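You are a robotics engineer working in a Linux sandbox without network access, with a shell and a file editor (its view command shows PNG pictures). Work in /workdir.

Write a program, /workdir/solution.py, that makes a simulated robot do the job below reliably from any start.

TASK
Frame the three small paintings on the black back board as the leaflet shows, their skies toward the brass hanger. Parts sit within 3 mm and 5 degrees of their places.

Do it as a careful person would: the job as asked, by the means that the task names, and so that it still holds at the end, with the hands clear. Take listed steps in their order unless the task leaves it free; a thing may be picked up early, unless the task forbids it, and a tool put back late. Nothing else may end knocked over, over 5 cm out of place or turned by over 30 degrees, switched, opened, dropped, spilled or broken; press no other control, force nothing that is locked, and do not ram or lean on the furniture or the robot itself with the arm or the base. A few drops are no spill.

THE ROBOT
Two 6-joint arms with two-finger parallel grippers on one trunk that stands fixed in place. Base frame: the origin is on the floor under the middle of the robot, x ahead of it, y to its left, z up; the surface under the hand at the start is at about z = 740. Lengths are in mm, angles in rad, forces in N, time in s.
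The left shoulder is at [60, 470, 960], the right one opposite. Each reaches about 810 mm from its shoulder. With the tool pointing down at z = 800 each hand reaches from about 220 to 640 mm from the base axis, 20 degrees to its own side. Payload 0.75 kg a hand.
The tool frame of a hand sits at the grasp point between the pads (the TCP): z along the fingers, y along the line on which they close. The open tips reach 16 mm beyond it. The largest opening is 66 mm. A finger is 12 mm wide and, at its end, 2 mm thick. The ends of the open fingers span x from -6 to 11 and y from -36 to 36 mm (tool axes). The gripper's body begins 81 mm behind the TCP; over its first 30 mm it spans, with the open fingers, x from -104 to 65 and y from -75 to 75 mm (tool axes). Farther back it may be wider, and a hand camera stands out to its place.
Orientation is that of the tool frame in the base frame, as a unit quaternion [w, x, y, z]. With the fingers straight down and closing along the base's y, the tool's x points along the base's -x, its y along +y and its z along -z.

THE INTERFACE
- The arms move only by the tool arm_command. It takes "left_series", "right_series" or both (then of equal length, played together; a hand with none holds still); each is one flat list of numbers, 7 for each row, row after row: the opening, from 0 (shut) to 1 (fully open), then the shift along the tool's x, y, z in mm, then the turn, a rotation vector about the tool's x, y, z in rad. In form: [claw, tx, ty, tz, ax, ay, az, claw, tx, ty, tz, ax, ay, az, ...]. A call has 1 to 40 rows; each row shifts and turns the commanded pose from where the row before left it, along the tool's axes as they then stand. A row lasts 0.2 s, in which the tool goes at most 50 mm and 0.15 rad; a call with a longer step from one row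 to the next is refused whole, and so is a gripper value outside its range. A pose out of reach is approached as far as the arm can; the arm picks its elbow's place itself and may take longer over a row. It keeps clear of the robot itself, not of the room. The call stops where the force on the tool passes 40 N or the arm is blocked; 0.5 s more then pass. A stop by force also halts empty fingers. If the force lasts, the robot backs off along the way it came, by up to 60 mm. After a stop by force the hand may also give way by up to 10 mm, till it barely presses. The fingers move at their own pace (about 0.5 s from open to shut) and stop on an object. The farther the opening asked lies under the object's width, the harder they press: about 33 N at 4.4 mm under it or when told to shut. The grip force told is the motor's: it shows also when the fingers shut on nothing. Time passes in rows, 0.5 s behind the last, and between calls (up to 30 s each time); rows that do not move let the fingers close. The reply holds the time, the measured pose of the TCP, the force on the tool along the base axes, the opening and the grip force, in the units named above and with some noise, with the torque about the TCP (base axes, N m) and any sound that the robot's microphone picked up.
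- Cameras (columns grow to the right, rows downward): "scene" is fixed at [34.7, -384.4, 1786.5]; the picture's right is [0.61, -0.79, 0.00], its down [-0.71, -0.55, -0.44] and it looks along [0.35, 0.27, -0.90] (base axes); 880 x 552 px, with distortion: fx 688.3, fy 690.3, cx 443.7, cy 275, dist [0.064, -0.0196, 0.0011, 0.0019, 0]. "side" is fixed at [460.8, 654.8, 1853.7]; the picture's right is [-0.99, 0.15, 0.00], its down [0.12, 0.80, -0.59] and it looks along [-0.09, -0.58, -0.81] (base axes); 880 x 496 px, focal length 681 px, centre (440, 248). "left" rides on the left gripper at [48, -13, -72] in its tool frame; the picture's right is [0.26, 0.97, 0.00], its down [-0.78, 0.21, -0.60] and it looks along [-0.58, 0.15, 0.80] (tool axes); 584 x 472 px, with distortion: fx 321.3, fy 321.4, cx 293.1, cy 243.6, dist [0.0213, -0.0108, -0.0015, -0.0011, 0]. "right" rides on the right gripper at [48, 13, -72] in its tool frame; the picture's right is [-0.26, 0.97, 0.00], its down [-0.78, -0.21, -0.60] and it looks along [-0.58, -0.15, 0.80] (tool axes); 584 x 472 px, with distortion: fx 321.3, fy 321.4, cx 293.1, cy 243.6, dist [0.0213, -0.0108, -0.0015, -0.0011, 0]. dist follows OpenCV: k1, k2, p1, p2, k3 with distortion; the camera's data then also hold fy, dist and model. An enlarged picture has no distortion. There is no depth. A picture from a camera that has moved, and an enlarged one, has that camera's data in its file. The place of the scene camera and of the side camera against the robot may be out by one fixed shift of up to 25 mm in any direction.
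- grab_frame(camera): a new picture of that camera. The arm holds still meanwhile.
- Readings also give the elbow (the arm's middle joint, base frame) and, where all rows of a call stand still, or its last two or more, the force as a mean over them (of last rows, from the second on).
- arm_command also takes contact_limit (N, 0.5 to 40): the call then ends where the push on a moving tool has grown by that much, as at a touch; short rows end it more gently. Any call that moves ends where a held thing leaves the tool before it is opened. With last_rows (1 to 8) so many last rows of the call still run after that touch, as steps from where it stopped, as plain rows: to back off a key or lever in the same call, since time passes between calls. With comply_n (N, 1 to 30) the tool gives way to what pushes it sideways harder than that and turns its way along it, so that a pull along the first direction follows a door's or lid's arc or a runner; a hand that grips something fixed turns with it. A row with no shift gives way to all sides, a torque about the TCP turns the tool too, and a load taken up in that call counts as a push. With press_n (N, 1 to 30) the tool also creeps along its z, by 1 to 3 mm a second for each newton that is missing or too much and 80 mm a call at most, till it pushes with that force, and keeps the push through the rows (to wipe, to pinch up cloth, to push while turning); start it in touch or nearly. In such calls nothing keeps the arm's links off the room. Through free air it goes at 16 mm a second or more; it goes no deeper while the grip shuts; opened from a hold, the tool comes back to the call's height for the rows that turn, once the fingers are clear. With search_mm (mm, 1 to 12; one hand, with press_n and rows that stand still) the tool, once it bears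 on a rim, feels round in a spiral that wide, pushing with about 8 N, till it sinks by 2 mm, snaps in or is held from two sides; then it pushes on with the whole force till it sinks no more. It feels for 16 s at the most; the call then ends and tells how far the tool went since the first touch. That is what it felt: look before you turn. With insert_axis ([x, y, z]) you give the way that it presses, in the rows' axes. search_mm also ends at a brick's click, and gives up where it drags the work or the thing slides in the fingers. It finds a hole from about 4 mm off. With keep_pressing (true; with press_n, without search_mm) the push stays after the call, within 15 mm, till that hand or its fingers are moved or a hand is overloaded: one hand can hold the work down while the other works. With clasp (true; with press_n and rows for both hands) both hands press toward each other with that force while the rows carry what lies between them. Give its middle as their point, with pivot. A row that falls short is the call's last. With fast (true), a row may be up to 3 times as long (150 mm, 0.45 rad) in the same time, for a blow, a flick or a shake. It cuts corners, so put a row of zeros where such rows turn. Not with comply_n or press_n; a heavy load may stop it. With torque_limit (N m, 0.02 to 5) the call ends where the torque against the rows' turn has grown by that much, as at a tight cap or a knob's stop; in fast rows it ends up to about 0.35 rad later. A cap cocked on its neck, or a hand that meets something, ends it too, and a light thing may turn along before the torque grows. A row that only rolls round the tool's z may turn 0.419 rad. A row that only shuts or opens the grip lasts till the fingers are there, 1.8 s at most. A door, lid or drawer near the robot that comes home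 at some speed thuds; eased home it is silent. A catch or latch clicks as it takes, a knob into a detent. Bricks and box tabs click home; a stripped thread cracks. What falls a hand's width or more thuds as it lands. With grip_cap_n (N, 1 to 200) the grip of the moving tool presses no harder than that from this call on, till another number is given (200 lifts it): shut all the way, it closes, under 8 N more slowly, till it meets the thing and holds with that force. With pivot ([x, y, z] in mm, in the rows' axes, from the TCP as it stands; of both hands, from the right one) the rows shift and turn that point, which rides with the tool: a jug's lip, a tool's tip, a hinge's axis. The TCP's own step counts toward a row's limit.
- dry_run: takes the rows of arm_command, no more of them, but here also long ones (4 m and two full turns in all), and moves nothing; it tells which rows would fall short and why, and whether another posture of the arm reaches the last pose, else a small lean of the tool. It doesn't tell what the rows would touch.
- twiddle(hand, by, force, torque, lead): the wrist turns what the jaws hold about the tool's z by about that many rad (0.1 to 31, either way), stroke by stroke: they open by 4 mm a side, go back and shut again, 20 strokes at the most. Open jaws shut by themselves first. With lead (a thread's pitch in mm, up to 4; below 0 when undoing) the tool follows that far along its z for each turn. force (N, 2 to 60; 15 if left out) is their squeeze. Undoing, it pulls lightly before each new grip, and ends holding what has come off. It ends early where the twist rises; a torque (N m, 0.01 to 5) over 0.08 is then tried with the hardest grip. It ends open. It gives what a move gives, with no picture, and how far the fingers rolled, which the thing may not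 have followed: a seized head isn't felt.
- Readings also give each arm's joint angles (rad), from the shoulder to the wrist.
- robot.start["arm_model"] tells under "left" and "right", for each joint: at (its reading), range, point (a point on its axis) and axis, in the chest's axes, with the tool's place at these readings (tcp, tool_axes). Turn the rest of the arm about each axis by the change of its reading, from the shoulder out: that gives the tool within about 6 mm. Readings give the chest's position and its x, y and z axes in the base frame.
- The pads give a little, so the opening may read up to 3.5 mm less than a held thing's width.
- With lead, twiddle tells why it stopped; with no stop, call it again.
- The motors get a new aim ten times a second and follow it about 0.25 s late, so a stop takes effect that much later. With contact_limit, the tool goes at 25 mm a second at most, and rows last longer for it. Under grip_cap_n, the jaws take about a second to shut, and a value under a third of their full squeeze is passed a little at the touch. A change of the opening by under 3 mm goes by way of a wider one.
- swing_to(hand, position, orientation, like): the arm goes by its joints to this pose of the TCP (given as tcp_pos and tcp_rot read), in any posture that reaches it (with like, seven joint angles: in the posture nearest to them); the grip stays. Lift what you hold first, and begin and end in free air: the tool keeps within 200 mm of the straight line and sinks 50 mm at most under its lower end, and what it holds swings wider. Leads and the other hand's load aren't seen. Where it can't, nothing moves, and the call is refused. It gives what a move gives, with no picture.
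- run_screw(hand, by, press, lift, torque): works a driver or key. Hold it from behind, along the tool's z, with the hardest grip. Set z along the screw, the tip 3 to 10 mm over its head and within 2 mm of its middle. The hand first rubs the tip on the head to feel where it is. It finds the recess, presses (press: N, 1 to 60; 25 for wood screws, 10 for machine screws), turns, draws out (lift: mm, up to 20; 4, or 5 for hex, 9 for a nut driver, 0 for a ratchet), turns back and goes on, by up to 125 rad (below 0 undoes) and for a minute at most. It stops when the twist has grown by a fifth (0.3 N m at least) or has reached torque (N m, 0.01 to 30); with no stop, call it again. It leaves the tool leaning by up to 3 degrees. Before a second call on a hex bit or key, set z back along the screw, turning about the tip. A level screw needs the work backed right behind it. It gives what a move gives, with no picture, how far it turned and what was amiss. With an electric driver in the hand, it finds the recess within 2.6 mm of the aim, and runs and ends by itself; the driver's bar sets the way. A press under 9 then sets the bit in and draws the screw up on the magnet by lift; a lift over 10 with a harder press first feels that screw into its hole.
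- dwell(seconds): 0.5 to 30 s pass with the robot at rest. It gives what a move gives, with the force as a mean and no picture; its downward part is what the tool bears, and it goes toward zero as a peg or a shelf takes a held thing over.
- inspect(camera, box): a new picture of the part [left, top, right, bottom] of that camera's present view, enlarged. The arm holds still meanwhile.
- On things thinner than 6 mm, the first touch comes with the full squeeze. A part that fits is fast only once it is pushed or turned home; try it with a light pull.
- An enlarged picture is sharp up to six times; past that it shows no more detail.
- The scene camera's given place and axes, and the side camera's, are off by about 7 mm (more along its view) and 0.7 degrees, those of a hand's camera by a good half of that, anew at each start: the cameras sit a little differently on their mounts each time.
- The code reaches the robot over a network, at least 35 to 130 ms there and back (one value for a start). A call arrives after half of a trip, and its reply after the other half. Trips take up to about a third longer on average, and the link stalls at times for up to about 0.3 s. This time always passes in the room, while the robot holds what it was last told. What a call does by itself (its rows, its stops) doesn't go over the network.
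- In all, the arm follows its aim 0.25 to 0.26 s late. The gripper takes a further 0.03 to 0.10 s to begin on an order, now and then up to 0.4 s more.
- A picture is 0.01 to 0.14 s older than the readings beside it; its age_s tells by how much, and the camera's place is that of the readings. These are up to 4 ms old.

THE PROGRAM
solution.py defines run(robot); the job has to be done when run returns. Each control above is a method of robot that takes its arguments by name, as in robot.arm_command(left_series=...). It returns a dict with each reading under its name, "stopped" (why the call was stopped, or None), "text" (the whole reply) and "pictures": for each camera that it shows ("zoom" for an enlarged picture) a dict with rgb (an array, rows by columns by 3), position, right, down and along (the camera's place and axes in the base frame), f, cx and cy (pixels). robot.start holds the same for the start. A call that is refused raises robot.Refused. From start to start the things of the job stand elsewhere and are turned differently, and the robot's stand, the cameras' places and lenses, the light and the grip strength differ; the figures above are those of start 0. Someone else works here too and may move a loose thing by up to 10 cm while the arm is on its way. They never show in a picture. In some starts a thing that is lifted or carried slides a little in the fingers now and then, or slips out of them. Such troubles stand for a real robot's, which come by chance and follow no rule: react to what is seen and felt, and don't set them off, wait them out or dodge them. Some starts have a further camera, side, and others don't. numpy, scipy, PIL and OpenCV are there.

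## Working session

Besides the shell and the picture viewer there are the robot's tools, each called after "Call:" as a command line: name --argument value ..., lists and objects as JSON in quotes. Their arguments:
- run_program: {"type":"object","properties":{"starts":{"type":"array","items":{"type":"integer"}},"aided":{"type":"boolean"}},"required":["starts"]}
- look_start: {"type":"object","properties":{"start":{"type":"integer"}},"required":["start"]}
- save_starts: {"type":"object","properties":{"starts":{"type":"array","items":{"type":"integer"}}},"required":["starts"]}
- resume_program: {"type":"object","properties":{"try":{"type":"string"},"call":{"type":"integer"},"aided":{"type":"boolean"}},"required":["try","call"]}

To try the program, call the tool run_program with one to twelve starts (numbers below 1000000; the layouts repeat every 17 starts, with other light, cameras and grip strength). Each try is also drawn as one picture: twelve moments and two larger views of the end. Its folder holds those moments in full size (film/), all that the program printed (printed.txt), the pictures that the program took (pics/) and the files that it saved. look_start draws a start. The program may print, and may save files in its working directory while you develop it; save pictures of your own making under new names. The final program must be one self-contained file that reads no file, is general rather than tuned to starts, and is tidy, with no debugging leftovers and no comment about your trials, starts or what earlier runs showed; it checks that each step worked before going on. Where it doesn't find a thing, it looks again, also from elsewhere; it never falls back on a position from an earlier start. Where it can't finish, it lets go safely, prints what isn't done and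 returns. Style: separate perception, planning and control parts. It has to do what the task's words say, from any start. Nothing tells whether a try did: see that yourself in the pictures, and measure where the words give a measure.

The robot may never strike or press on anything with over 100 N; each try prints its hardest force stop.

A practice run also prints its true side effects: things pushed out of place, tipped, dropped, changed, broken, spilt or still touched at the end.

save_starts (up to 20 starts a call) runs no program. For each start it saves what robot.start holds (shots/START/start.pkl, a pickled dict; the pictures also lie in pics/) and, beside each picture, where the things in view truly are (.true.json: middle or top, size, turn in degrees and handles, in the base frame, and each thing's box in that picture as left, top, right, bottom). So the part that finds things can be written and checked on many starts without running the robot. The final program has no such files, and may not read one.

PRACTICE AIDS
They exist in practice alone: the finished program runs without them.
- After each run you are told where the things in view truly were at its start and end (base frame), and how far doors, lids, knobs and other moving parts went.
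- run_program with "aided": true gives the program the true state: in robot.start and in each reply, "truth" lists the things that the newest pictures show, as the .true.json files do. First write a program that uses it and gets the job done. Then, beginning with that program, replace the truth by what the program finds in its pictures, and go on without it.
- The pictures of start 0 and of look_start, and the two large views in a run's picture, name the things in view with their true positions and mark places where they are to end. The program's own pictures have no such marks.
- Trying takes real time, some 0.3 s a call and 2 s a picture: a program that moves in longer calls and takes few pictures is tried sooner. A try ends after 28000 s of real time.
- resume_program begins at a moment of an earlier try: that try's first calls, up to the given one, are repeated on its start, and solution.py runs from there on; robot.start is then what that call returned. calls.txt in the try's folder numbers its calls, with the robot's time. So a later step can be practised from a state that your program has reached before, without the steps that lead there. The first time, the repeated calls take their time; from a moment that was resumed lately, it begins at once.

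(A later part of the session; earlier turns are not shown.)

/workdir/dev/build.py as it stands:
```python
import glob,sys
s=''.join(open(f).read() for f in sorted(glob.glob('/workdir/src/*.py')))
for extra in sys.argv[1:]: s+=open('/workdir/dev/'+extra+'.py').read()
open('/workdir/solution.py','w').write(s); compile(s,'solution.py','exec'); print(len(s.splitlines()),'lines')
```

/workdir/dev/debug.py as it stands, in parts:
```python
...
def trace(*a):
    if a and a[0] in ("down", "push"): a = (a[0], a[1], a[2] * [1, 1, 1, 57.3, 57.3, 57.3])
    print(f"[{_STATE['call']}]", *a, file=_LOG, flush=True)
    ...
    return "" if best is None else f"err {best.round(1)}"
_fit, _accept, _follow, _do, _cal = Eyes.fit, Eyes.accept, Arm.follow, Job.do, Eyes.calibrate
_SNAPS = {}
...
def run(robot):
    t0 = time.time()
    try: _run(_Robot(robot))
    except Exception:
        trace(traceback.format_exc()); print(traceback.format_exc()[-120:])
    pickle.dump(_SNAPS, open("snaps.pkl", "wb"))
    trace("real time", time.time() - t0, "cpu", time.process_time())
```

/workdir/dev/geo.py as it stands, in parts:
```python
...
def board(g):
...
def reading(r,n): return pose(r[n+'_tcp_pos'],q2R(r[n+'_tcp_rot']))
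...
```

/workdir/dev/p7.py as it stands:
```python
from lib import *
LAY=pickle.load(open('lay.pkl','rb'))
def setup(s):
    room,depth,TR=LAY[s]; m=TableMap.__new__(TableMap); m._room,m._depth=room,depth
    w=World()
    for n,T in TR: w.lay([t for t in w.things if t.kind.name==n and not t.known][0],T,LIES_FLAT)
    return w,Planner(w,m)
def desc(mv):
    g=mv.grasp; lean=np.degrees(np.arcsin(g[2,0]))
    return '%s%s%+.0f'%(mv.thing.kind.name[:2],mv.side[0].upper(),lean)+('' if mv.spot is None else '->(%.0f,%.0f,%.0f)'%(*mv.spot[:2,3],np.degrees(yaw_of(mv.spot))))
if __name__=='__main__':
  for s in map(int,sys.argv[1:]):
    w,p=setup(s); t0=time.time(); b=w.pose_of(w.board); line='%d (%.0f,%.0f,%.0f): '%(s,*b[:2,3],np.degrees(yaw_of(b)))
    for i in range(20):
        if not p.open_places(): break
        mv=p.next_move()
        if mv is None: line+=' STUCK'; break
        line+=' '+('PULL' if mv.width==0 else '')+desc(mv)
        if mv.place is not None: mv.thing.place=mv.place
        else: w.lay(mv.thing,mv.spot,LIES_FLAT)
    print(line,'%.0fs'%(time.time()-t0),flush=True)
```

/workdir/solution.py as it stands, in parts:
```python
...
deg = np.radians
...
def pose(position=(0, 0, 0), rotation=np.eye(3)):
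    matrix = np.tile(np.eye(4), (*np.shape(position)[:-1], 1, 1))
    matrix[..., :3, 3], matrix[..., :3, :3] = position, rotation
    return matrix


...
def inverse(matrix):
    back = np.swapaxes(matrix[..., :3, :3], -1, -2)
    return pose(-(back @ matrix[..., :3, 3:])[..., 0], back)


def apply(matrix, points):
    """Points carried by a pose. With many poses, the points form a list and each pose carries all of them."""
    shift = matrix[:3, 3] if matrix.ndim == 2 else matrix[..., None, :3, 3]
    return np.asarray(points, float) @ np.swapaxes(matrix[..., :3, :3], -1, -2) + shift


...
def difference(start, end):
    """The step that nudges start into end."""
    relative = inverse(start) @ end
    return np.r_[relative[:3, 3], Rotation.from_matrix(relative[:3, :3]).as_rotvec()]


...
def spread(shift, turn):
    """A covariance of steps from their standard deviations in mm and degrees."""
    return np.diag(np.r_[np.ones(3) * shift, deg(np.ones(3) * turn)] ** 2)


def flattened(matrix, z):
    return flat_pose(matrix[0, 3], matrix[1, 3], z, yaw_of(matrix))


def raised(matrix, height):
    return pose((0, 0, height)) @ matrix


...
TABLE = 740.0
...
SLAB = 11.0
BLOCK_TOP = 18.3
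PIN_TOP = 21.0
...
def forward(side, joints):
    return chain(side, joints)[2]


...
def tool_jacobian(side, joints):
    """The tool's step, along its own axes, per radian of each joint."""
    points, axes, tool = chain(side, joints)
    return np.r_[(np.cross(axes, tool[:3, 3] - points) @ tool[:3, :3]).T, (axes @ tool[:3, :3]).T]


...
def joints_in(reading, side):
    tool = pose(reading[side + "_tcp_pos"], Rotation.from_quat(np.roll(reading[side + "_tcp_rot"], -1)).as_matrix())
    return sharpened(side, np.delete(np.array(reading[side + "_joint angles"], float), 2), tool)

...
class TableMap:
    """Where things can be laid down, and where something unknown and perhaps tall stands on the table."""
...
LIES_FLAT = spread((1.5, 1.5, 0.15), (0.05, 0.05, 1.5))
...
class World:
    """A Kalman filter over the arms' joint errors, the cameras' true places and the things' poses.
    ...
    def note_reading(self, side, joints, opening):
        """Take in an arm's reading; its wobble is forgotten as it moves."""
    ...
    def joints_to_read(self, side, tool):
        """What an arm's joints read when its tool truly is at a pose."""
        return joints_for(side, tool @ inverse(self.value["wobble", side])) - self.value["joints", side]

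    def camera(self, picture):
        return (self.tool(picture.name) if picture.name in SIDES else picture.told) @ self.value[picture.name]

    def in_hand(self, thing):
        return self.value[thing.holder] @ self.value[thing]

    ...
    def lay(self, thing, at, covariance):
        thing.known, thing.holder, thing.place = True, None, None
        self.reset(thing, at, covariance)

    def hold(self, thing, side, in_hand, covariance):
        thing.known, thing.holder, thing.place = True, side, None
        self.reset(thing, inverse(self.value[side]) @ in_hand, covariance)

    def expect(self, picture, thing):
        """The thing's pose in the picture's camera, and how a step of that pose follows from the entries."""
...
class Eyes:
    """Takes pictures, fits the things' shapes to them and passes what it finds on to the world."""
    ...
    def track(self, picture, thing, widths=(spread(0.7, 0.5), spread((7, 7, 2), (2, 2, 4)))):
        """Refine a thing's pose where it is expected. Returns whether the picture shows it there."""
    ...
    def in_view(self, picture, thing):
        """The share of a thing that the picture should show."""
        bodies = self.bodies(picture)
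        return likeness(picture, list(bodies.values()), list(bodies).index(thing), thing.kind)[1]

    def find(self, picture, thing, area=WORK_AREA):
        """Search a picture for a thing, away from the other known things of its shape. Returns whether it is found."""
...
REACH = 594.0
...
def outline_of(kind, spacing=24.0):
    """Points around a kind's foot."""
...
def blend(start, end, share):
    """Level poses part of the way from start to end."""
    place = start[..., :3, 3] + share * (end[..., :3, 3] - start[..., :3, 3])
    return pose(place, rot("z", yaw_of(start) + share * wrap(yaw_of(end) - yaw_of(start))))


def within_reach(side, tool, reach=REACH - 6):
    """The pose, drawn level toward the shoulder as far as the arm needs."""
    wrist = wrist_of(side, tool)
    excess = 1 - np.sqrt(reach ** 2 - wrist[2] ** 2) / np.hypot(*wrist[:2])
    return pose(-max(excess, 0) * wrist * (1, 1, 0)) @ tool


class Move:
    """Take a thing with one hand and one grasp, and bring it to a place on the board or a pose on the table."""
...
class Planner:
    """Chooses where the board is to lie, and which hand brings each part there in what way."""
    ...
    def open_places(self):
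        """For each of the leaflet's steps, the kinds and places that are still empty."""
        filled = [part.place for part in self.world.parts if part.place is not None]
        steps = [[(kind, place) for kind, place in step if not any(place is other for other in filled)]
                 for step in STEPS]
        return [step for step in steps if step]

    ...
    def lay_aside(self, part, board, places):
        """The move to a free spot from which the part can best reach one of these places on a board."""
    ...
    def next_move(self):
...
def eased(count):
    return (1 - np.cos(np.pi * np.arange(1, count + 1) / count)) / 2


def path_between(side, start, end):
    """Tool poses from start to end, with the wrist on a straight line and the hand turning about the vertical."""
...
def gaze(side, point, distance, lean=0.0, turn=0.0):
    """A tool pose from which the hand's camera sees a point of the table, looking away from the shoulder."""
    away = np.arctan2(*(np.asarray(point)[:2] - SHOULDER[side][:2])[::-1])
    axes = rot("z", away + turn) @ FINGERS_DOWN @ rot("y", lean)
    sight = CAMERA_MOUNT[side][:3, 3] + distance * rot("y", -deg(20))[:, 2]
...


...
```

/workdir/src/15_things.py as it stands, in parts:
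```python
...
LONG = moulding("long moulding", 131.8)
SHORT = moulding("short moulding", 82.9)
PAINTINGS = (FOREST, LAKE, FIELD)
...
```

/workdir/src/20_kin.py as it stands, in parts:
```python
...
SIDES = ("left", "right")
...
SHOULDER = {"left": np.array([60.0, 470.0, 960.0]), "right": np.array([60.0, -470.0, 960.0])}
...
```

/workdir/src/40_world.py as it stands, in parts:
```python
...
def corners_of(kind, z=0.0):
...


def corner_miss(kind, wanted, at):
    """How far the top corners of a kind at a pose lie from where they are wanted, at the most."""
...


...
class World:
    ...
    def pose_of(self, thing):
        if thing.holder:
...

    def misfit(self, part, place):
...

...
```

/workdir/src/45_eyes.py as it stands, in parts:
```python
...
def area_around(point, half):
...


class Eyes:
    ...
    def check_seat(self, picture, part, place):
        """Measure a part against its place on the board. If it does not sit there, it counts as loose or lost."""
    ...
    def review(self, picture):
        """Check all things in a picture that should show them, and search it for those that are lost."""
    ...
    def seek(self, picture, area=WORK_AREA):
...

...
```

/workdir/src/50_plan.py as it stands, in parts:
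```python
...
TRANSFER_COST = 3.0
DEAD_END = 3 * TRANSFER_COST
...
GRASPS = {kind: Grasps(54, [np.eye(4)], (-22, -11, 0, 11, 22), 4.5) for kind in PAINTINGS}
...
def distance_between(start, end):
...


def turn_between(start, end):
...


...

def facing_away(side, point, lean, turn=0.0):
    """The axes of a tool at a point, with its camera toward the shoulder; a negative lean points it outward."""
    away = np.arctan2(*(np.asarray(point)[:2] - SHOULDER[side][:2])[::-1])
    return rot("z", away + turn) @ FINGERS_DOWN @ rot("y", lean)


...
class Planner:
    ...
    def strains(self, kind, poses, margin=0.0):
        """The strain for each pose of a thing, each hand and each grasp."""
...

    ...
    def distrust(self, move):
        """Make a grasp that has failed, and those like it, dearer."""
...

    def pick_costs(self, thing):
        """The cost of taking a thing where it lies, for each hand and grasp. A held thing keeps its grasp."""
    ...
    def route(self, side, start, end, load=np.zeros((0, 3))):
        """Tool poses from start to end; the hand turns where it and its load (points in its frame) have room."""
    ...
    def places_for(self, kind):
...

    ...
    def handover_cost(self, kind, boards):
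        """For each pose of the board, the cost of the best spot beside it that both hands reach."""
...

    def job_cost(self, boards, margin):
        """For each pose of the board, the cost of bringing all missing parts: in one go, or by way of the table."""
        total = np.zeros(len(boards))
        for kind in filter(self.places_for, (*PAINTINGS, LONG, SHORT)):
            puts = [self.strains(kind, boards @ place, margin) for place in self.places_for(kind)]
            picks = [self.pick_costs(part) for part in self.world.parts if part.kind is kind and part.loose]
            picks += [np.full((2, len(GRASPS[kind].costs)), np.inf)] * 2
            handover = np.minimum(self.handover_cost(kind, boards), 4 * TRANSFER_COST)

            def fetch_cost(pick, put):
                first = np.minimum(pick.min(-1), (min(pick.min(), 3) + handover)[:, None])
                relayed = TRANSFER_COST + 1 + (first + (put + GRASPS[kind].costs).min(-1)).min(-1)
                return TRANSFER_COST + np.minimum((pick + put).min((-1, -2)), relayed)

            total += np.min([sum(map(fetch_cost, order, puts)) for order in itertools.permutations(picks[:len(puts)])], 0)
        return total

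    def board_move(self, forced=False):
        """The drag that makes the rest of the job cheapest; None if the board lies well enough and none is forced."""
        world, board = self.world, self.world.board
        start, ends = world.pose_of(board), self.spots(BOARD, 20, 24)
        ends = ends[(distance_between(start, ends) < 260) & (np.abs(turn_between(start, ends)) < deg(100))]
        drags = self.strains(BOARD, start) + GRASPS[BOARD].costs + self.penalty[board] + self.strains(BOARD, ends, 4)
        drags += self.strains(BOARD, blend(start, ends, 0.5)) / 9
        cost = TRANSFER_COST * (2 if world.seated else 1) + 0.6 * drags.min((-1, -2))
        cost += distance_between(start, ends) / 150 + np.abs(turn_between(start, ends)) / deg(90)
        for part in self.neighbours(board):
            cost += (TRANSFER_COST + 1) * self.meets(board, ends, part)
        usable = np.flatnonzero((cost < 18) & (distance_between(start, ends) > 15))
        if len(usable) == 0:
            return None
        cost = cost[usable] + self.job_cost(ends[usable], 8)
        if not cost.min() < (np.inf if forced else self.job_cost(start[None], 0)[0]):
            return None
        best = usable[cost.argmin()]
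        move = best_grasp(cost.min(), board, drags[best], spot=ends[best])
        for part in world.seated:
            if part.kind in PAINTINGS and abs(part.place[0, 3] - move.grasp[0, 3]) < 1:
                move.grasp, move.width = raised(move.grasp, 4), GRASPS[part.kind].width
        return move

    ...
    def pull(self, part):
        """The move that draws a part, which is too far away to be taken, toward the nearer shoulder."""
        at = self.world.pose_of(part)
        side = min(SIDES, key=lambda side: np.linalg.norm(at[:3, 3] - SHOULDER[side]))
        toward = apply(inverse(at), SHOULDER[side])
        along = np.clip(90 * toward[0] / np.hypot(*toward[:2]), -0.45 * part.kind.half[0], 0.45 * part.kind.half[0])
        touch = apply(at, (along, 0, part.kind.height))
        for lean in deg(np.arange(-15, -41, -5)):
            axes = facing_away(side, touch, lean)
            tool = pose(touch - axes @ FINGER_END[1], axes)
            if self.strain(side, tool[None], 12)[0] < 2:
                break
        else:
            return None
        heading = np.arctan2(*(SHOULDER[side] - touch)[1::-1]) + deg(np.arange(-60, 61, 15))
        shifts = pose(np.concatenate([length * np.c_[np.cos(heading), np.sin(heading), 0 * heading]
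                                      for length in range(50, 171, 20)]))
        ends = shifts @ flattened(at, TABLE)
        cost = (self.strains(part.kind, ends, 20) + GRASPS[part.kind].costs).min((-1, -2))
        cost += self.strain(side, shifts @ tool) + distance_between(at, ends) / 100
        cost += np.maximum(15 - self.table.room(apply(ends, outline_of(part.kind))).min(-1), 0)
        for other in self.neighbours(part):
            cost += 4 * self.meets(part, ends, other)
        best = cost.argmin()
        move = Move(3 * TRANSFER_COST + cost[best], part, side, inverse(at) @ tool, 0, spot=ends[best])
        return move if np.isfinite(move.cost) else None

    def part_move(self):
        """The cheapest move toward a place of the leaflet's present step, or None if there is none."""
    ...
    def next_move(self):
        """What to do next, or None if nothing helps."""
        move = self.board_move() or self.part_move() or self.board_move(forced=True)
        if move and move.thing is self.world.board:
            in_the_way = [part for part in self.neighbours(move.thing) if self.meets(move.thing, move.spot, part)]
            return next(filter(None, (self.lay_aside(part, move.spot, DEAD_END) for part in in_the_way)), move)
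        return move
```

```bash
cd /workdir && python3 - <<'E'
p='src/50_plan.py'; s=open(p).read()
a=s.index("    def job_cost(self"); b=s.index("    def board_move(self")
s=s[:a]+'''    def fetch_cost(self, part, put, handover):
        """The cost of bringing a part to a place, in one go or by way of the table, for each pose of the board."""
        pick = self.pick_costs(part)
        first = pick.min(-1)
        if np.isinf(first.min()):
            first[SIDES.index(nearer_side(self.world.pose_of(part)))] = TRANSFER_COST
        first = np.minimum(first, first.min() + handover[:, None])
        relayed = TRANSFER_COST + 1 + (first + (put + GRASPS[part.kind].costs).min(-1)).min(-1)
        return np.minimum((pick + put).min((-1, -2)), relayed)

    def job_cost(self, boards, margin):
        """For each pose of the board, the cost of bringing all missing parts."""
        total = np.zeros(len(boards))
        for kind in filter(self.places_for, (*PAINTINGS, LONG, SHORT)):
            puts = [self.strains(kind, boards @ place, margin) for place in self.places_for(kind)]
            handover = np.minimum(self.handover_cost(kind, boards), 4 * TRANSFER_COST)
            parts = [part for part in self.world.parts if part.kind is kind and part.place is None]
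            total += np.min([sum(self.fetch_cost(part, put, handover) if part.known else put.min((-1, -2))
                                 for part, put in zip(order, puts)) for order in itertools.permutations(parts)], 0)
        return total

'''+s[b:]
s=s.replace('''def facing_away(side''','''def nearer_side(at):
    return "left" if at[1, 3] > 0 else "right"


def facing_away(side''')
s=s.replace("""        side = min(SIDES, key=lambda side: np.linalg.norm(at[:3, 3] - SHOULDER[side]))
""","""        side = nearer_side(at)
""")
s=s.replace("""        move = self.board_move() or self.part_move() or self.board_move(forced=True)
""","""        move = None if self.world.seated else self.board_move()
        move = move or self.part_move() or self.board_move(forced=True)
""")
s=s.replace("cost = TRANSFER_COST * (2 if world.seated else 1) + 0.6","cost = TRANSFER_COST + 0.6")
open(p,'w').write(s)
E
cd dev && (python3 p7.py 17 18 19 20 21 22 23 24 > /tmp/a.txt 2>&1 & python3 p7.py 25 26 27 28 29 30 31 32 33 > /tmp/b.txt 2>&1; wait; cat /tmp/a.txt /tmp/b.txt)
```

```text
17 (421,-138,-70):  baR+0->(400,-40,-105) foL+0 laL+10 fiL+25 loR+0 loR+0 shR+0 shR+0->(265,15,90) shL+0 10s
18 (497,-87,-5):  baR+0->(460,-40,60) fiL+10 laL-18 foL+10->(465,190,23) foL+25 loR+0 loR-10 shR+0 shR+0->(315,40,-90) shL-10 8s
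19 (435,-130,-90):  laR+0 foL+25 fiL+0->(265,40,90) fiR+0 loR+0 loR+0 shR+0 PULLshR-20->(511,-167,101) shR+10 4s
20 (515,6,-172):  loL+0->(315,240,-90) baL+12->(400,-20,180) fiL+0 laL+10 foL+18 loL+0 loR+0 shR+0 shR+18 12s
21 (519,-79,-112):  loR+0->(290,-285,-90) baR+0->(420,-40,180) laL+10 fiL+0 foL+25 loR+0 loR+10 shR+0 shR+18 12s
22 (544,-167,22):  baR+0->(460,-200,0) laL+0->(390,90,-158) laR+18 foL+10->(390,90,23) foR+18 fiL+18->(390,115,68) fiR-25 loR+0 loR+18 shR+0 shR+0 9s
23 (509,-47,-85):  baR-12->(440,40,-90) foL+0 laL+0 fiL+18 loL+0 loR+25 shR+0 shR+0->(315,-110,90) shL+10 7s
24 (528,-23,-97):  loR+0->(290,-310,90) baR+12->(440,0,-120) foL-10 laL-10 fiL+18 loR-10 loR+10 shR+0 shR-10->(340,90,68) shL+0 12s
25 (515,-70,-85):  loR+0->(290,-260,-90) baR+0->(400,-20,180) fiL+0 laL+10 foL+18 loR+0 loR-18 shR+0 shR-18 11s
26 (479,-100,-97):  loR+0->(290,-260,-67) baR+0->(380,0,0) foL+0 laL+0 fiL+10 loR+0 loR+0->(340,-460,135) loR-18 shR+0 shR+18 15s
27 (499,-87,-86):  baR+0->(460,-100,-90) foL+0->(465,115,-135) foL+25 laL+0->(390,115,45) laR+25 PULLfiL-30->(562,253,24) fiL+0->(390,115,45) fiR+25 loR+0 loR+0 shR+0 shR+18 12s
28 (506,-137,15):  baR+0->(460,-180,-15) laL+0->(390,15,-90) laR-10 foL+0->(390,15,-90) foR-10 PULLfiL-15->(499,146,-150) fiL+0->(390,15,90) fiR-10 loR+0 loR+0 shR+0 shR+0 12s
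29 (467,2,5):  loR+0->(265,-260,-90) baR+0->(360,-20,0) laL+0 foL+10 fiL+10 loR+0 loR+0 shR+0 shR-10 16s
30 (521,-10,-178):  laL+0->(340,290,0) baL+12->(420,100,120) laL+0 fiL+0 foL+10 loL-10 loR+10 shR+10 shR+0->(365,-60,-45) shL+10 12s
31 (576,-31,-8):  shR-10->(615,-460,23) baR+22->(520,-220,-15) laL+10->(465,15,90) laR+18 PULLfiL-25->(587,335,112) fiL+10->(465,15,90) fiR+18 PULLfoL-30->(558,242,66) foL+10->(465,40,68) foR+18 loR+0 loR+0 shR+0 shR+10 12s
32 (479,-41,-75):  loR+0->(565,-310,-113) baR-12->(400,-40,0) foL+0 laL+10 fiL+25 loR+0 loR+0 shR+0 shR+18 11s
33 (462,-90,-75):  loR+0->(265,-260,90) baR+0->(360,-20,0) foL+0 laL+0 fiL+10 loR+0 loR+0 shR+0 shR+10 15s
```

```bash
cd /workdir && cat > src/60_control.py <<'E'

# ======================================================================================================
# Control
# ======================================================================================================

FULL_OPENING = 66.0
SAG = np.array([0.0, 0.011, -0.006, 0.0, 0.004, 0.0])
PLAY = np.array([0.004, 0.015, 0.007, 0.005, 0.005, 0.005])
STIFFNESS = np.array([185e3, 185e3, 185e3, 30e3, 30e3, 10e3])
LEVER = np.array([500.0, 500, 300, 200, 200, 100])
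TOUCH_LAG = 8.0


class Trouble(Exception):
    """A step did not go as planned; the things have to be looked at again."""


class Arm:
    """Moves one arm to true poses. Each joint trails its aim by a play that friction causes; the aim leads by it.

    The lag is how far a slow descent has fallen behind its aim: the arm is soft, so a touch shows as lag.
    """

    def __init__(self, robot, world, side):
        self.robot, self.world, self.side = robot, world, side
        self.claw, self.lag = 1.0, 0.0
        self.take_in(robot.start)
        self.aim = self.joints - SAG

    @property
    def tool(self):
        return self.world.tool(self.side)

    @property
    def joints(self):
        return self.world.read_joints[self.side]

    @property
    def opening(self):
        return self.world.opening[self.side]

    def take_in(self, reading):
        self.world.note_reading(self.side, joints_in(reading, self.side), reading[self.side + "_gripper_width"])

    def send(self, aims):
        """Command a series of joint aims. A stop raises Trouble."""
        rows, last = [], self.aim
        for aim in aims:
            step = difference(forward(self.side, last), forward(self.side, aim))
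            count = int(np.max(np.abs(step) / np.repeat((27.0, 0.08), 3))) + 1
            tools = [forward(self.side, joints) for joints in np.linspace(last, aim, count + 1)]
            rows += [[self.claw, *difference(a, b).tolist()] for a, b in zip(tools, tools[1:])]
            last = aim
        self.aim = last
        for first in range(0, len(rows), 40):
            reply = self.robot.arm_command(**{self.side + "_series": sum(rows[first:first + 40], [])})
            self.take_in(reply)
            if reply["stopped"]:
                self.aim = self.joints - SAG
                raise Trouble(f"the {self.side} arm was stopped: {reply['stopped']}")

    def follow(self, tools, free=True):
        """Go through true tool poses. A long move in free air also shows where the aim stands."""
        start = last = self.joints
        lead, aims = np.clip(self.aim + SAG - start, -PLAY, PLAY), []
        for goal in self.world.joints_to_read(self.side, np.asarray(tools)):
            moving = np.abs(goal - last) * LEVER > 0.3
            lead, last = np.where(moving, np.copysign(PLAY, goal - last), lead), np.where(moving, goal, last)
            aims.append(last - SAG + lead)
        self.lag = 0.0
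        self.send(aims)
        if free:
            self.aim = self.aim + np.where(np.abs(last - start) > 0.05, 0.7, 0.0) * (self.joints - last)

    def travel(self, tool):
        self.follow(path_between(self.side, self.tool, tool))

    def rise(self, height):
        self.travel(within_reach(self.side, raised(self.tool, height), REACH + 4))

    def nudge(self, shift, turn):
        """Move the aim by a small shift and turn, given along the base's axes."""
        start = self.tool
        goal = pose(start[:3, 3] + shift, Rotation.from_rotvec(turn).as_matrix() @ start[:3, :3])
        step = self.world.joints_to_read(self.side, goal) - self.joints
        self.send([self.aim + step / 2, self.aim + step])

    def creep(self, goal, held=np.eye(4), tolerance=1.0, reach=40.0, steps=30):
        """Bring a frame that rides with the tool down to a goal in small steps, mending its sideways miss on the way.

        Turns are weighed by how far they move a point at the reach. Returns False if something stops the descent.
        """
        for _ in range(steps):
            at = self.tool @ held
            shift, turn = goal[:3, 3] - at[:3, 3], goal[:3, :3] @ difference(at, goal)[3:]
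            turn *= reach * np.abs(turn) > tolerance * np.array([2.0, 2.0, 1.0])
            sideways = np.hypot(*shift[:2])
            aligned = sideways < tolerance and not turn[2]
            if shift[2] > -1 or aligned and self.lag > TOUCH_LAG - 0.5:
                break
            drop = np.clip(min(0.5 - shift[2], TOUCH_LAG - self.lag), 0, 2.5 if aligned else 1.0)
            self.nudge(np.r_[shift[:2] * min(0.7, 1.5 / sideways), -drop], np.clip(0.8 * turn, -0.02, 0.02))
            self.lag = max(self.lag + drop + (self.tool @ held)[2, 3] - at[2, 3], 0)
        return (self.tool @ held)[2, 3] < goal[2, 3] + 1

    def push(self, force):
        """Lead the joints so far that the tool bears down with about this force."""
        down = self.tool[:3, :3].T @ (0, 0, -force)
        extra = tool_jacobian(self.side, self.joints)[:3].T @ down / STIFFNESS
        lead = np.clip(self.aim + SAG - self.joints, -PLAY, PLAY)
        self.send([self.joints - SAG + np.where(np.abs(extra) > 0.3 * PLAY, np.copysign(PLAY, extra), lead) + extra])

    def relax(self):
        """Take back any push: aim where the arm is."""
        self.send([self.joints - SAG])

    def set_opening(self, opening):
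        """Choose the opening that the next move brings with it."""
        self.claw = float(np.clip(opening / FULL_OPENING, 0, 1))

    def grip(self, opening):
        self.set_opening(opening)
        self.send([self.aim] * 2)

    def swing(self, joints):
        """Go by the joints to a posture in free air."""
        count = int(np.ceil(np.abs(joints - self.joints).max() / 0.06)) + 1
        self.send(self.aim + eased(count)[:, None] * (joints - SAG - self.aim))
E
cat > src/70_job.py <<'E'

# ======================================================================================================
# The job
# ======================================================================================================

PARKED = np.array([-1.05, -0.43, 1.99, 0.0, 1.58, 0.0])
CARRY_HEIGHT = 55.0
IN_HAND = spread((0.6, 1.0, 0.6), (1.0, 0.4, 1.0))
GRIP_WIDTHS = (spread(0.3, 0.3), spread((5, 1, 3), (1, 5, 1)), spread((14, 1.5, 7), (2, 12, 2)))
SEARCH_POINTS = ((380, 250), (560, 250), (380, 0), (560, 0), (380, -250), (560, -250), (380, -500), (560, -500))
FEELING_OFFSETS = ((0, 0), (2, 0), (-2, 0), (0, 1.5), (0, -1.5))
MOST_SETBACKS = 24
MOST_STEPS = 80


class Job:
    def __init__(self, robot):
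        self.robot, self.world = robot, World()
        self.arms = {side: Arm(robot, self.world, side) for side in SIDES}
        self.eyes = Eyes(robot, self.world)
        self.planner, self.move, self.calibrated, self.surveyed = None, None, set(), False

    # ----- moving about -----

    def go(self, side, tool):
        """Travel above the things: first up if need be, then by a clear route."""
        arm = self.arms[side]
        if arm.tool[2, 3] < TABLE + 100:
            arm.rise(TABLE + 115 - arm.tool[2, 3])
        arm.follow(self.planner.route(side, arm.tool, tool))

    def park(self, side):
        arm = self.arms[side]
        if np.abs(arm.joints - PARKED).max() > 0.1:
            if arm.tool[2, 3] < TABLE + 200:
                self.go(side, gaze(side, (min(arm.tool[0, 3], 450), arm.tool[1, 3]), 340))
            arm.set_opening(FULL_OPENING)
            arm.swing(PARKED)

    def make_room_for(self, side):
        self.park(SIDES[1 - SIDES.index(side)])

    # ----- looking -----

    def survey(self):
        """With the arms out of the way, check all things in the fixed cameras and look for those that are lost."""
        world, eyes = self.world, self.eyes
        for side in SIDES:
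            self.park(side)
        picture = eyes.take("scene")
        eyes.review(picture)
        for name in eyes.fixed[1:]:
            if world.lost:
                eyes.seek(eyes.take(name))
        if self.planner is None:
            known = [(thing.kind, world.pose_of(thing)) for thing in world.things if thing.known]
            if not known:
                raise Trouble("nothing was found on the table")
            self.planner = Planner(world, TableMap(picture, world.camera(picture), known))
        self.planner.blocked.clear()
        self.surveyed = True

    def search(self):
        """Look for lost things with the hands' cameras, from over the table."""
        for point in SEARCH_POINTS:
            if self.world.lost:
                side = nearer_side(pose((*point, 0)))
                self.make_room_for(side)
                self.go(side, gaze(side, point, 330, -0.2))
                self.eyes.seek(self.eyes.take(side), area_around(point, 180))

    def calibrate(self, side):
        """Learn an arm's joint errors from a few looks at the board and its surroundings."""
        world, eyes = self.world, self.eyes
        middle = world.pose_of(world.board)[:3, 3]
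        self.make_room_for(side)
        for look, view in enumerate(((330, -0.2, 0), (270, -0.1, 0.5), (270, -0.3, -0.5))):
            self.arms[side].travel(gaze(side, middle, *view))
            picture = eyes.take(side)
            eyes.calibrate(picture)
            if not (look and eyes.track(picture, world.board) or eyes.find(picture, world.board, area_around(middle, 140))):
                raise Trouble("the board is not where it was seen")
            self.track_others(picture, world.board)
        self.calibrated.add(side)

    def track_others(self, picture, but):
        for thing in self.world.things:
            if thing.loose and thing is not but and self.eyes.in_view(picture, thing) > 0.8:
                self.eyes.track(picture, thing, [spread(0.7, 0.5)])

    def look_at(self, side, thing, needed=True):
        """Refine a thing's pose from the hand. Raises Trouble if it has moved by much, or is needed and not seen."""
        before, picture = self.world.pose_of(thing), self.eyes.take(side)
        if not self.eyes.track(picture, thing) and needed:
            raise Trouble(f"the {thing.kind.name} is not where it was seen")
        step = difference(before, self.world.pose_of(thing))
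        if np.linalg.norm(step[:3]) > 20 or np.linalg.norm(step[3:]) > deg(10):
            raise Trouble(f"the {thing.kind.name} has moved")
        return picture

    def check_grip(self, part, picture):
        if not self.eyes.track(picture, part, GRIP_WIDTHS):
            raise Trouble(f"the {part.kind.name} is not in the hand as it was")

    def sits(self, move):
        """Look from above whether a part sits at its place."""
        world, arm = self.world, self.arms[move.side]
        arm.set_opening(FULL_OPENING)
        view = within_reach(move.side, raised(world.pose_of(world.board) @ move.place @ move.grasp, 90))
        if distance_between(arm.tool, view) < 30:
            arm.travel(view)
        else:
            self.go(move.side, view)
        move.thing.known = False
        picture = self.look_at(move.side, world.board, needed=False)
        return self.eyes.check_seat(picture, move.thing, move.place)

    # ----- handling -----

    def opening_for(self, move):
        """The opening around a thing: narrower on the board, where other parts stand close by."""
        on_board = self.world.pose_of(move.thing)[2, 3] > TABLE + 5
        return min(move.width + (10 if on_board and move.width < 30 else 16), FULL_OPENING)

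    def reach_for(self, move):
        """Bring the open fingers down around a thing, looking at it on the way."""
        world, arm, thing = self.world, self.arms[move.side], move.thing
        arm.set_opening(FULL_OPENING)
        self.go(move.side, within_reach(move.side, raised(world.pose_of(thing) @ move.grasp, 120)))
        self.track_others(self.look_at(move.side, thing), thing)
        arm.travel(raised(world.pose_of(thing) @ move.grasp, 40))
        self.look_at(move.side, thing)
        arm.set_opening(self.opening_for(move))
        grasp = world.pose_of(thing) @ move.grasp
        arm.travel(raised(grasp, 24))
        arm.creep(raised(grasp, 1), tolerance=2.0)
        if arm.tool[2, 3] > grasp[2, 3] + 5:
            raise Trouble(f"the fingers did not get down around the {thing.kind.name}")

    def close_on(self, move):
        arm = self.arms[move.side]
        arm.grip(0)
        if not -4 < arm.opening - move.width < 2:
            raise Trouble(f"the fingers did not close on the {move.thing.kind.name}")

    def take(self, move):
        world, arm, part = self.world, self.arms[move.side], move.thing
        self.reach_for(move)
        self.close_on(move)
        held = inverse(arm.tool) @ world.pose_of(part)
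        square = Rotation.from_rotvec(np.cross(held[:3, 1], (0, np.sign(held[1, 1]), 0))).as_matrix()
        world.hold(part, move.side, pose(held[:3, 3] * (1, 0, 1), square @ held[:3, :3]), IN_HAND)
        self.check_grip(part, self.eyes.take(move.side))

    def tool_for(self, part, at):
        return within_reach(part.holder, at @ inverse(self.world.in_hand(part)), REACH + 6)

    def carry(self, part, at):
        """Lift a held part and bring it, level, over a pose."""
        arm = self.arms[part.holder]
        arm.travel(self.tool_for(part, flattened(self.world.pose_of(part), TABLE + CARRY_HEIGHT)))
        goal = self.tool_for(part, flattened(at, TABLE + CARRY_HEIGHT))
        arm.follow(self.planner.route(part.holder, arm.tool, goal, apply(self.world.in_hand(part), outline_of(part.kind))))

    def let_go(self, move):
        world, arm = self.world, self.arms[move.side]
        arm.relax()
        world.lay(move.thing, world.pose_of(move.thing), spread(1.5, 1.5))
        arm.grip(self.opening_for(move))
        arm.rise(35)

    def lay_down(self, move):
        """Lower a held part onto its spot of the table."""
        world, arm, part = self.world, self.arms[move.side], move.thing
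        self.carry(part, move.spot)
        self.eyes.track(self.eyes.take(move.side), part, GRIP_WIDTHS)
        arm.travel(self.tool_for(part, raised(move.spot, 14)))
        arm.creep(raised(move.spot, -1), world.in_hand(part), 5.0, 200)
        if world.pose_of(part)[2, 3] > TABLE + 7 and len(self.planner.blocked) < 3:
            self.planner.blocked.append((part.kind, move.spot))
            raise Trouble(f"something lies where the {part.kind.name} was to be laid")
        self.let_go(move)
        world.lay(part, flattened(world.pose_of(part), TABLE), LIES_FLAT)

    def insert(self, move):
        """Lower a held part over its block or pins, feeling about if it lands on them."""
        world, arm, part = self.world, self.arms[move.side], move.thing
        is_painting = part.kind in PAINTINGS
        rim, reach = (BLOCK_TOP if is_painting else PIN_TOP) - SLAB, 85 if part.kind is LONG else 45

        def place_at(x, y, height):
            return world.pose_of(world.board) @ move.place @ pose((x, y, height))

        def look(needed=False):
            self.check_grip(part, self.look_at(move.side, world.board, needed))

        def height():
            return apply(inverse(place_at(0, 0, 0)) @ world.pose_of(part), corners_of(part.kind))[:, 2].max()

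        view = place_at(0, 0 if is_painting else 36, 70)
        self.carry(part, view)
        for attempt in range(3):
            arm.travel(self.tool_for(part, view))
            look(needed=True)
            arm.travel(self.tool_for(part, place_at(0, 0, 35)))
            arm.travel(self.tool_for(part, place_at(0, 0, rim + 16)))
            look()
            arm.creep(place_at(0, 0, rim + 6), world.in_hand(part), 1.2, reach)
            look()
            for x, y in FEELING_OFFSETS:
                arm.creep(place_at(x, y, 0), world.in_hand(part), 0.9, reach, 10 if x or y else 24)
                if height() < rim - 2:
                    break
            trace("down", 1, difference(place_at(0, 0, 0), world.pose_of(part)))
            arm.push(4)
            look()
            trace("push", round(height(), 1), difference(place_at(0, 0, 0), world.pose_of(part)))
            if height() < rim - 2:
                return
            arm.rise(30)
        raise Trouble(f"the {part.kind.name} does not go into its place")

    def fit_in(self, move):
        if self.world.misfit(move.thing, move.place) < 12 and self.sits(move):
            return
        self.take(move)
        self.insert(move)
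        self.let_go(move)
        if not self.sits(move):
            raise Trouble(f"the {move.thing.kind.name} does not sit at its place")

    def slide(self, move, grasp):
        """Move the hand as if it slid a thing over the table to its spot."""
        start = self.world.pose_of(move.thing)
        count = int((distance_between(start, move.spot) + 150 * abs(turn_between(start, move.spot))) / 10) + 2
        self.arms[move.side].follow([blend(start, move.spot, share) @ grasp for share in eased(count)], free=False)
        self.arms[move.side].relax()

    def drag_board(self, move):
        world, arm, board = self.world, self.arms[move.side], self.world.board
        self.reach_for(move)
        arm.push(1.5)
        self.close_on(move)
        grasp = inverse(world.pose_of(board)) @ arm.tool
        self.slide(move, grasp)
        world.lay(board, flattened(arm.tool @ inverse(grasp), TABLE), LIES_FLAT + spread((2.5, 2.5, 0), (0, 0, 2.5)))
        arm.grip(self.opening_for(move))
        arm.rise(100)
        self.look_at(move.side, board)

    def pull(self, move):
        """Draw a part nearer with the shut fingers pressed on its top."""
        world, arm, part = self.world, self.arms[move.side], move.thing
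        arm.set_opening(FULL_OPENING)
        self.go(move.side, gaze(move.side, world.pose_of(part)[:3, 3], 240, -0.35))
        self.look_at(move.side, part)
        arm.set_opening(0)
        touch = world.pose_of(part) @ move.grasp
        self.go(move.side, within_reach(move.side, raised(touch, 45), REACH))
        arm.travel(raised(touch, 8))
        arm.creep(raised(touch, -6), tolerance=4.0, reach=0)
        self.slide(move, raised(move.grasp, -8))
        arm.rise(60)
        part.known = self.surveyed = False

    # ----- the course of the job -----

    def do(self, move):
        self.make_room_for(move.side)
        if move.thing is self.world.board:
            self.drag_board(move)
        elif move.width == 0:
            self.pull(move)
        elif move.place is None:
            self.take(move)
            self.lay_down(move)
        else:
            self.fit_in(move)

    def free_hands(self):
        """After a setback: lay down what is still held, and take the fingers off what they touch."""
        world, move = self.world, self.move
        arm, thing = self.arms[move.side], move.thing
        if thing.holder and arm.opening > move.width - 8:
            move = self.planner.lay_aside(thing, world.pose_of(world.board), DEAD_END)
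            self.lay_down(move or Move(0, thing, thing.holder, None, self.move.width,
                                       spot=flattened(world.pose_of(thing), TABLE)))
        elif thing.holder:
            world.lay(thing, flattened(world.pose_of(thing), TABLE), LIES_FLAT)
            thing.known = False
        elif move.width and arm.opening > move.width - 8:
            arm.grip(max(self.opening_for(move), min(arm.opening + 6, FULL_OPENING)))
        self.move = None

    def step(self):
        """Do the next thing that is due. Returns whether the job is done and has been checked."""
        world = self.world
        if self.move:
            self.free_hands()
        elif not self.surveyed:
            self.survey()
            return world.board.known and not self.planner.open_places()
        elif world.board.known and len(self.calibrated) < len(SIDES):
            self.calibrate(next(side for side in SIDES if side not in self.calibrated))
        elif world.board.known and not self.planner.open_places():
            self.surveyed = False
        else:
            self.move = self.planner.next_move() if world.board.known else None
            if self.move:
                self.do(self.move)
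                self.move = None
            else:
                lost = world.lost
                self.search()
                if world.lost == lost:
                    raise Trouble(f"the {lost[0].kind.name} is not found" if lost else "no part is within reach")
        return False

    def run(self):
        setbacks = 0
        for _ in range(MOST_STEPS):
            try:
                if self.step():
                    print("The triptych is framed.")
                    return
            except (Trouble, self.robot.Refused) as trouble:
                print(f"Setback: {trouble}.")
                setbacks, self.surveyed = setbacks + 1, False
                if self.move:
                    self.planner.distrust(self.move)
                if setbacks >= MOST_SETBACKS:
                    break
        self.give_up()

    def give_up(self):
        for action in (lambda: self.move and self.free_hands(), lambda: self.park("left"), lambda: self.park("right")):
            try:
                action()
            except (Trouble, self.robot.Refused) as trouble:
                print(f"Setback: {trouble}.")
        print("Not done: " + ", ".join(f"the {part.kind.name}" for part in self.world.parts if part.place is None)
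              + " not at its place.")


def run(robot):
    Job(robot).run()
E
python3 - <<'E'
p='/workdir/dev/debug.py'; s=open(p).read()
s=s.replace("""Eyes.fit, Eyes.accept, Arm.follow""","""_seat = Eyes.check_seat
def _dseat(s, picture, part, place):
    wanted = s.world.expect(picture, s.world.board)[0] @ place
    ok = _seat(s, picture, part, place); trace("  SEAT", picture.name, part.kind.name, ok, "miss %.1f" % corner_miss(part.kind, wanted, picture.fits[-1].at)); return ok
Eyes.check_seat = _dseat
_print = print
def print(*a, **k):
    if "file" in k: return _print(*a, **k)
    trace("PRINT", *a); _print(f"[{_STATE['call']}]", str(a[0])[:70])
Eyes.fit, Eyes.accept, Arm.follow""")
s=s.replace("""print(traceback.format_exc()[-120:])""","""print(traceback.format_exc()[-70:])""")
open(p,'w').write(s)
E
python3 dev/build.py debug; python3 -m pyflakes solution.py 2>/dev/null | head
```

```text
1969 lines
```

Call:
run_program --starts '[31,19]' --aided true

```text
start 31: the program crashed; ended at 0 s after 0 calls; force stops 0; side effects: none; picture: runs/021_start31/film.png
truly, at the start (base frame, mm): back board middle [578.0, -18.0, 750.0], turned -8.0 degrees; forest painting middle [676.0, 188.0, 749.0], turned -24.0 degrees; lake painting middle [549.0, 214.0, 749.0], turned 99.0 degrees; field painting middle [716.0, 349.0, 749.0], turned 22.0 degrees; long frame moulding middle [365.0, -70.0, 751.0], turned -99.0 degrees; long frame moulding middle [480.0, -419.0, 751.0], turned -176.0 degrees; short frame moulding middle [591.0, -231.0, 751.0], turned 30.0 degrees; short frame moulding middle [473.0, -353.0, 751.0], turned 179.0 degrees
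truly, at the end (base frame, mm): back board middle [578.0, -18.0, 750.0], turned -8.0 degrees; forest painting middle [676.0, 188.0, 749.0], turned -24.0 degrees; lake painting middle [549.0, 214.0, 749.0], turned 99.0 degrees; field painting middle [716.0, 349.0, 749.0], turned 22.0 degrees; long frame moulding middle [365.0, -70.0, 751.0], turned -99.0 degrees; long frame moulding middle [480.0, -419.0, 751.0], turned -176.0 degrees; short frame moulding middle [591.0, -231.0, 751.0], turned 30.0 degrees; short frame moulding middle [473.0, -353.0, 751.0], turned 179.0 degrees
Traceback (most recent call last):
  File "solution.py", line 1896, in <module>
    _fit, _accept, _follow, _do, _cal = _seat = Eyes.check_seat
    ^^^^^^^^^^^^^^^^^^^^^^^^^^^^^^^^^
TypeError: cannot unpack non-iterable function object

start 19: the program crashed; ended at 0 s after 0 calls; force stops 0; side effects: none; picture: runs/021_start19/film.png
truly, at the start (base frame, mm): back board middle [448.0, -130.0, 750.0], turned -90.0 degrees; forest painting middle [434.0, 77.0, 749.0], turned -90.0 degrees; lake painting middle [282.0, 50.0, 749.0], turned -44.0 degrees; field painting middle [356.0, 188.0, 749.0], turned 23.0 degrees; long frame moulding middle [260.0, -175.0, 751.0], turned -100.0 degrees; long frame moulding middle [403.0, -514.0, 751.0], turned -167.0 degrees; short frame moulding middle [589.0, -121.0, 751.0], turned 101.0 degrees; short frame moulding middle [501.0, -426.0, 751.0], turned -5.0 degrees; leaflet middle [754.0, -213.0, 873.0], turned -95.0 degrees
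truly, at the end (base frame, mm): back board middle [448.0, -130.0, 750.0], turned -90.0 degrees; forest painting middle [434.0, 77.0, 749.0], turned -90.0 degrees; lake painting middle [282.0, 50.0, 749.0], turned -44.0 degrees; field painting middle [356.0, 188.0, 749.0], turned 23.0 degrees; long frame moulding middle [260.0, -175.0, 751.0], turned -100.0 degrees; long frame moulding middle [403.0, -514.0, 751.0], turned -167.0 degrees; short frame moulding middle [589.0, -121.0, 751.0], turned 101.0 degrees; short frame moulding middle [501.0, -426.0, 751.0], turned -5.0 degrees; leaflet middle [754.0, -213.0, 873.0], turned -95.0 degrees
Traceback (most recent call last):
  File "solution.py", line 1896, in <module>
    _fit, _accept, _follow, _do, _cal = _seat = Eyes.check_seat
    ^^^^^^^^^^^^^^^^^^^^^^^^^^^^^^^^^
TypeError: cannot unpack non-iterable function object
```

```bash
cd /workdir && python3 - <<'E'
p='/workdir/dev/debug.py'; s=open(p).read()
a=s.index("_fit, _accept, _follow, _do, _cal = _seat"); b=s.index("Eyes.fit, Eyes.accept, Arm.follow",a)
s=s[:a]+"_fit, _accept, _follow, _do, _cal = "+s[b:]
open(p,'w').write(s)
p='/workdir/dev/build.py'; s=open(p).read()
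s+="import os,runpy; os.makedirs('/tmp/chk',exist_ok=True); os.chdir('/tmp/chk'); assert 'run' in runpy.run_path('/workdir/solution.py')\n"
open(p,'w').write(s)
E
python3 dev/build.py debug; wc -l src/*.py | tail -14; grep -n "_seat\|_print" dev/debug.py | cut -c1-120
```

```text
1960 lines
   99 src/00_head.py
   50 src/10_shapes.py
   93 src/15_things.py
   66 src/20_kin.py
  246 src/30_edges.py
  105 src/35_search.py
   54 src/37_table.py
  149 src/40_world.py
  179 src/45_eyes.py
  350 src/50_plan.py
  128 src/60_control.py
  346 src/70_job.py
 1865 total
5:np.set_printoptions(precision=2, suppress=True, linewidth=220)
78:_seat = Eyes.check_seat
81:    ok = _seat(s, picture, part, place); trace("  SEAT", picture.name, part.kind.name, ok, "miss %.1f" % corner_miss(
82:Eyes.check_seat = _dseat
83:_print = print
85:    if "file" in k: return _print(*a, **k)
86:    trace("PRINT", *a); _print(f"[{_STATE['call']}]", str(a[0])[:70])
```

Call:
run_program --starts '[31,19]' --aided true

```text
start 31: the program ran to its end; ended at 3425 s after 3035 calls; force stops 0; side effects: none; picture: runs/022_start31/film.png
truly, at the start (base frame, mm): back board middle [578.0, -18.0, 750.0], turned -8.0 degrees; forest painting middle [676.0, 188.0, 749.0], turned -24.0 degrees; lake painting middle [549.0, 214.0, 749.0], turned 99.0 degrees; field painting middle [716.0, 349.0, 749.0], turned 22.0 degrees; long frame moulding middle [365.0, -70.0, 751.0], turned -99.0 degrees; long frame moulding middle [480.0, -419.0, 751.0], turned -176.0 degrees; short frame moulding middle [591.0, -231.0, 751.0], turned 30.0 degrees; short frame moulding middle [473.0, -353.0, 751.0], turned 179.0 degrees
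truly, at the end (base frame, mm): back board middle [498.0, -189.0, 750.0], turned -16.0 degrees; forest painting middle [427.0, -182.0, 760.0], turned -16.0 degrees; lake painting middle [494.0, -202.0, 760.0], turned -16.0 degrees; field painting middle [561.0, -221.0, 760.0], turned -16.0 degrees; long frame moulding middle [473.0, -272.0, 762.0], turned -16.0 degrees; long frame moulding middle [469.0, -384.0, 768.0], turned -27.0 degrees; short frame moulding middle [617.0, -458.0, 751.0], turned 22.0 degrees; short frame moulding middle [473.0, -354.0, 751.0], turned 179.0 degrees; grooved ledge middle [435.0, -715.0, 748.0], turned -88.0 degrees
[440] Setback: the long moulding does not sit at its place.
[671] Setback: the long moulding does not go into its place.
[917] Setback: the long moulding does not go into its place.
[1144] Setback: the long moulding does not go into its place.
[1407] Setback: the long moulding does not go into its place.
[1452] Setback: row 8 steps farther than a row can; nothing moved.
[1453] Setback: row 1 steps farther than a row can; nothing moved.
[1502] Setback: row 8 steps farther than a row can; nothing moved.
[1503] Setback: row 1 steps farther than a row can; nothing moved.
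[1715] Setback: the long moulding does not go into its place.
[1948] Setback: the long moulding does not go into its place.
[2217] Setback: the long moulding does not go into its place.
[2256] Setback: row 8 steps farther than a row can; nothing moved.
[2257] Setback: row 1 steps farther than a row can; nothing moved.
[2486] Setback: the long moulding does not go into its place.
[2534] Setback: the right arm was stopped: stopped in row 13 (right hand): th
[3035] Not done: the long moulding, the short moulding, the short moulding no

start 19: the program ran to its end; ended at 2251 s after 1953 calls; force stops 0; side effects: none; picture: runs/022_start19/film.png
truly, at the start (base frame, mm): back board middle [448.0, -130.0, 750.0], turned -90.0 degrees; forest painting middle [434.0, 77.0, 749.0], turned -90.0 degrees; lake painting middle [282.0, 50.0, 749.0], turned -44.0 degrees; field painting middle [356.0, 188.0, 749.0], turned 23.0 degrees; long frame moulding middle [260.0, -175.0, 751.0], turned -100.0 degrees; long frame moulding middle [403.0, -514.0, 751.0], turned -167.0 degrees; short frame moulding middle [589.0, -121.0, 751.0], turned 101.0 degrees; short frame moulding middle [501.0, -426.0, 751.0], turned -5.0 degrees; leaflet middle [754.0, -213.0, 873.0], turned -95.0 degrees
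truly, at the end (base frame, mm): back board middle [397.0, -180.0, 750.0], turned -90.0 degrees; forest painting middle [385.0, -110.0, 760.0], turned -90.0 degrees; lake painting middle [384.0, -180.0, 760.0], turned -90.0 degrees; field painting middle [384.0, -250.0, 760.0], turned -90.0 degrees; long frame moulding middle [354.0, -182.0, 780.0], turned -84.0 degrees; long frame moulding middle [311.0, -180.0, 762.0], turned -90.0 degrees; short frame moulding middle [589.0, -121.0, 751.0], turned 101.0 degrees; short frame moulding middle [501.0, -426.0, 751.0], turned -5.0 degrees; grooved ledge middle [335.0, -815.0, 748.0], turned -88.0 degrees; square collar middle [425.0, -750.0, 753.0], turned -97.0 degrees; square collar middle [425.0, -815.0, 753.0], turned -83.0 degrees; easel post middle [525.0, -775.0, 851.0], turned -90.0 degrees; easel post middle [525.0, -845.0, 851.0], turned -90.0 degrees
[103] Setback: the forest painting is not in the hand as it was.
[139] Setback: the forest painting is not where it was seen.
[208] Setback: the field painting is not where it was seen.
[349] Setback: the long moulding does not sit at its place.
[572] Setback: the long moulding does not go into its place.
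[801] Setback: the long moulding does not go into its place.
[849] Setback: the right arm was stopped: stopped in row 3 (right hand): the
[1953] Not done: the long moulding, the short moulding, the short moulding no
```

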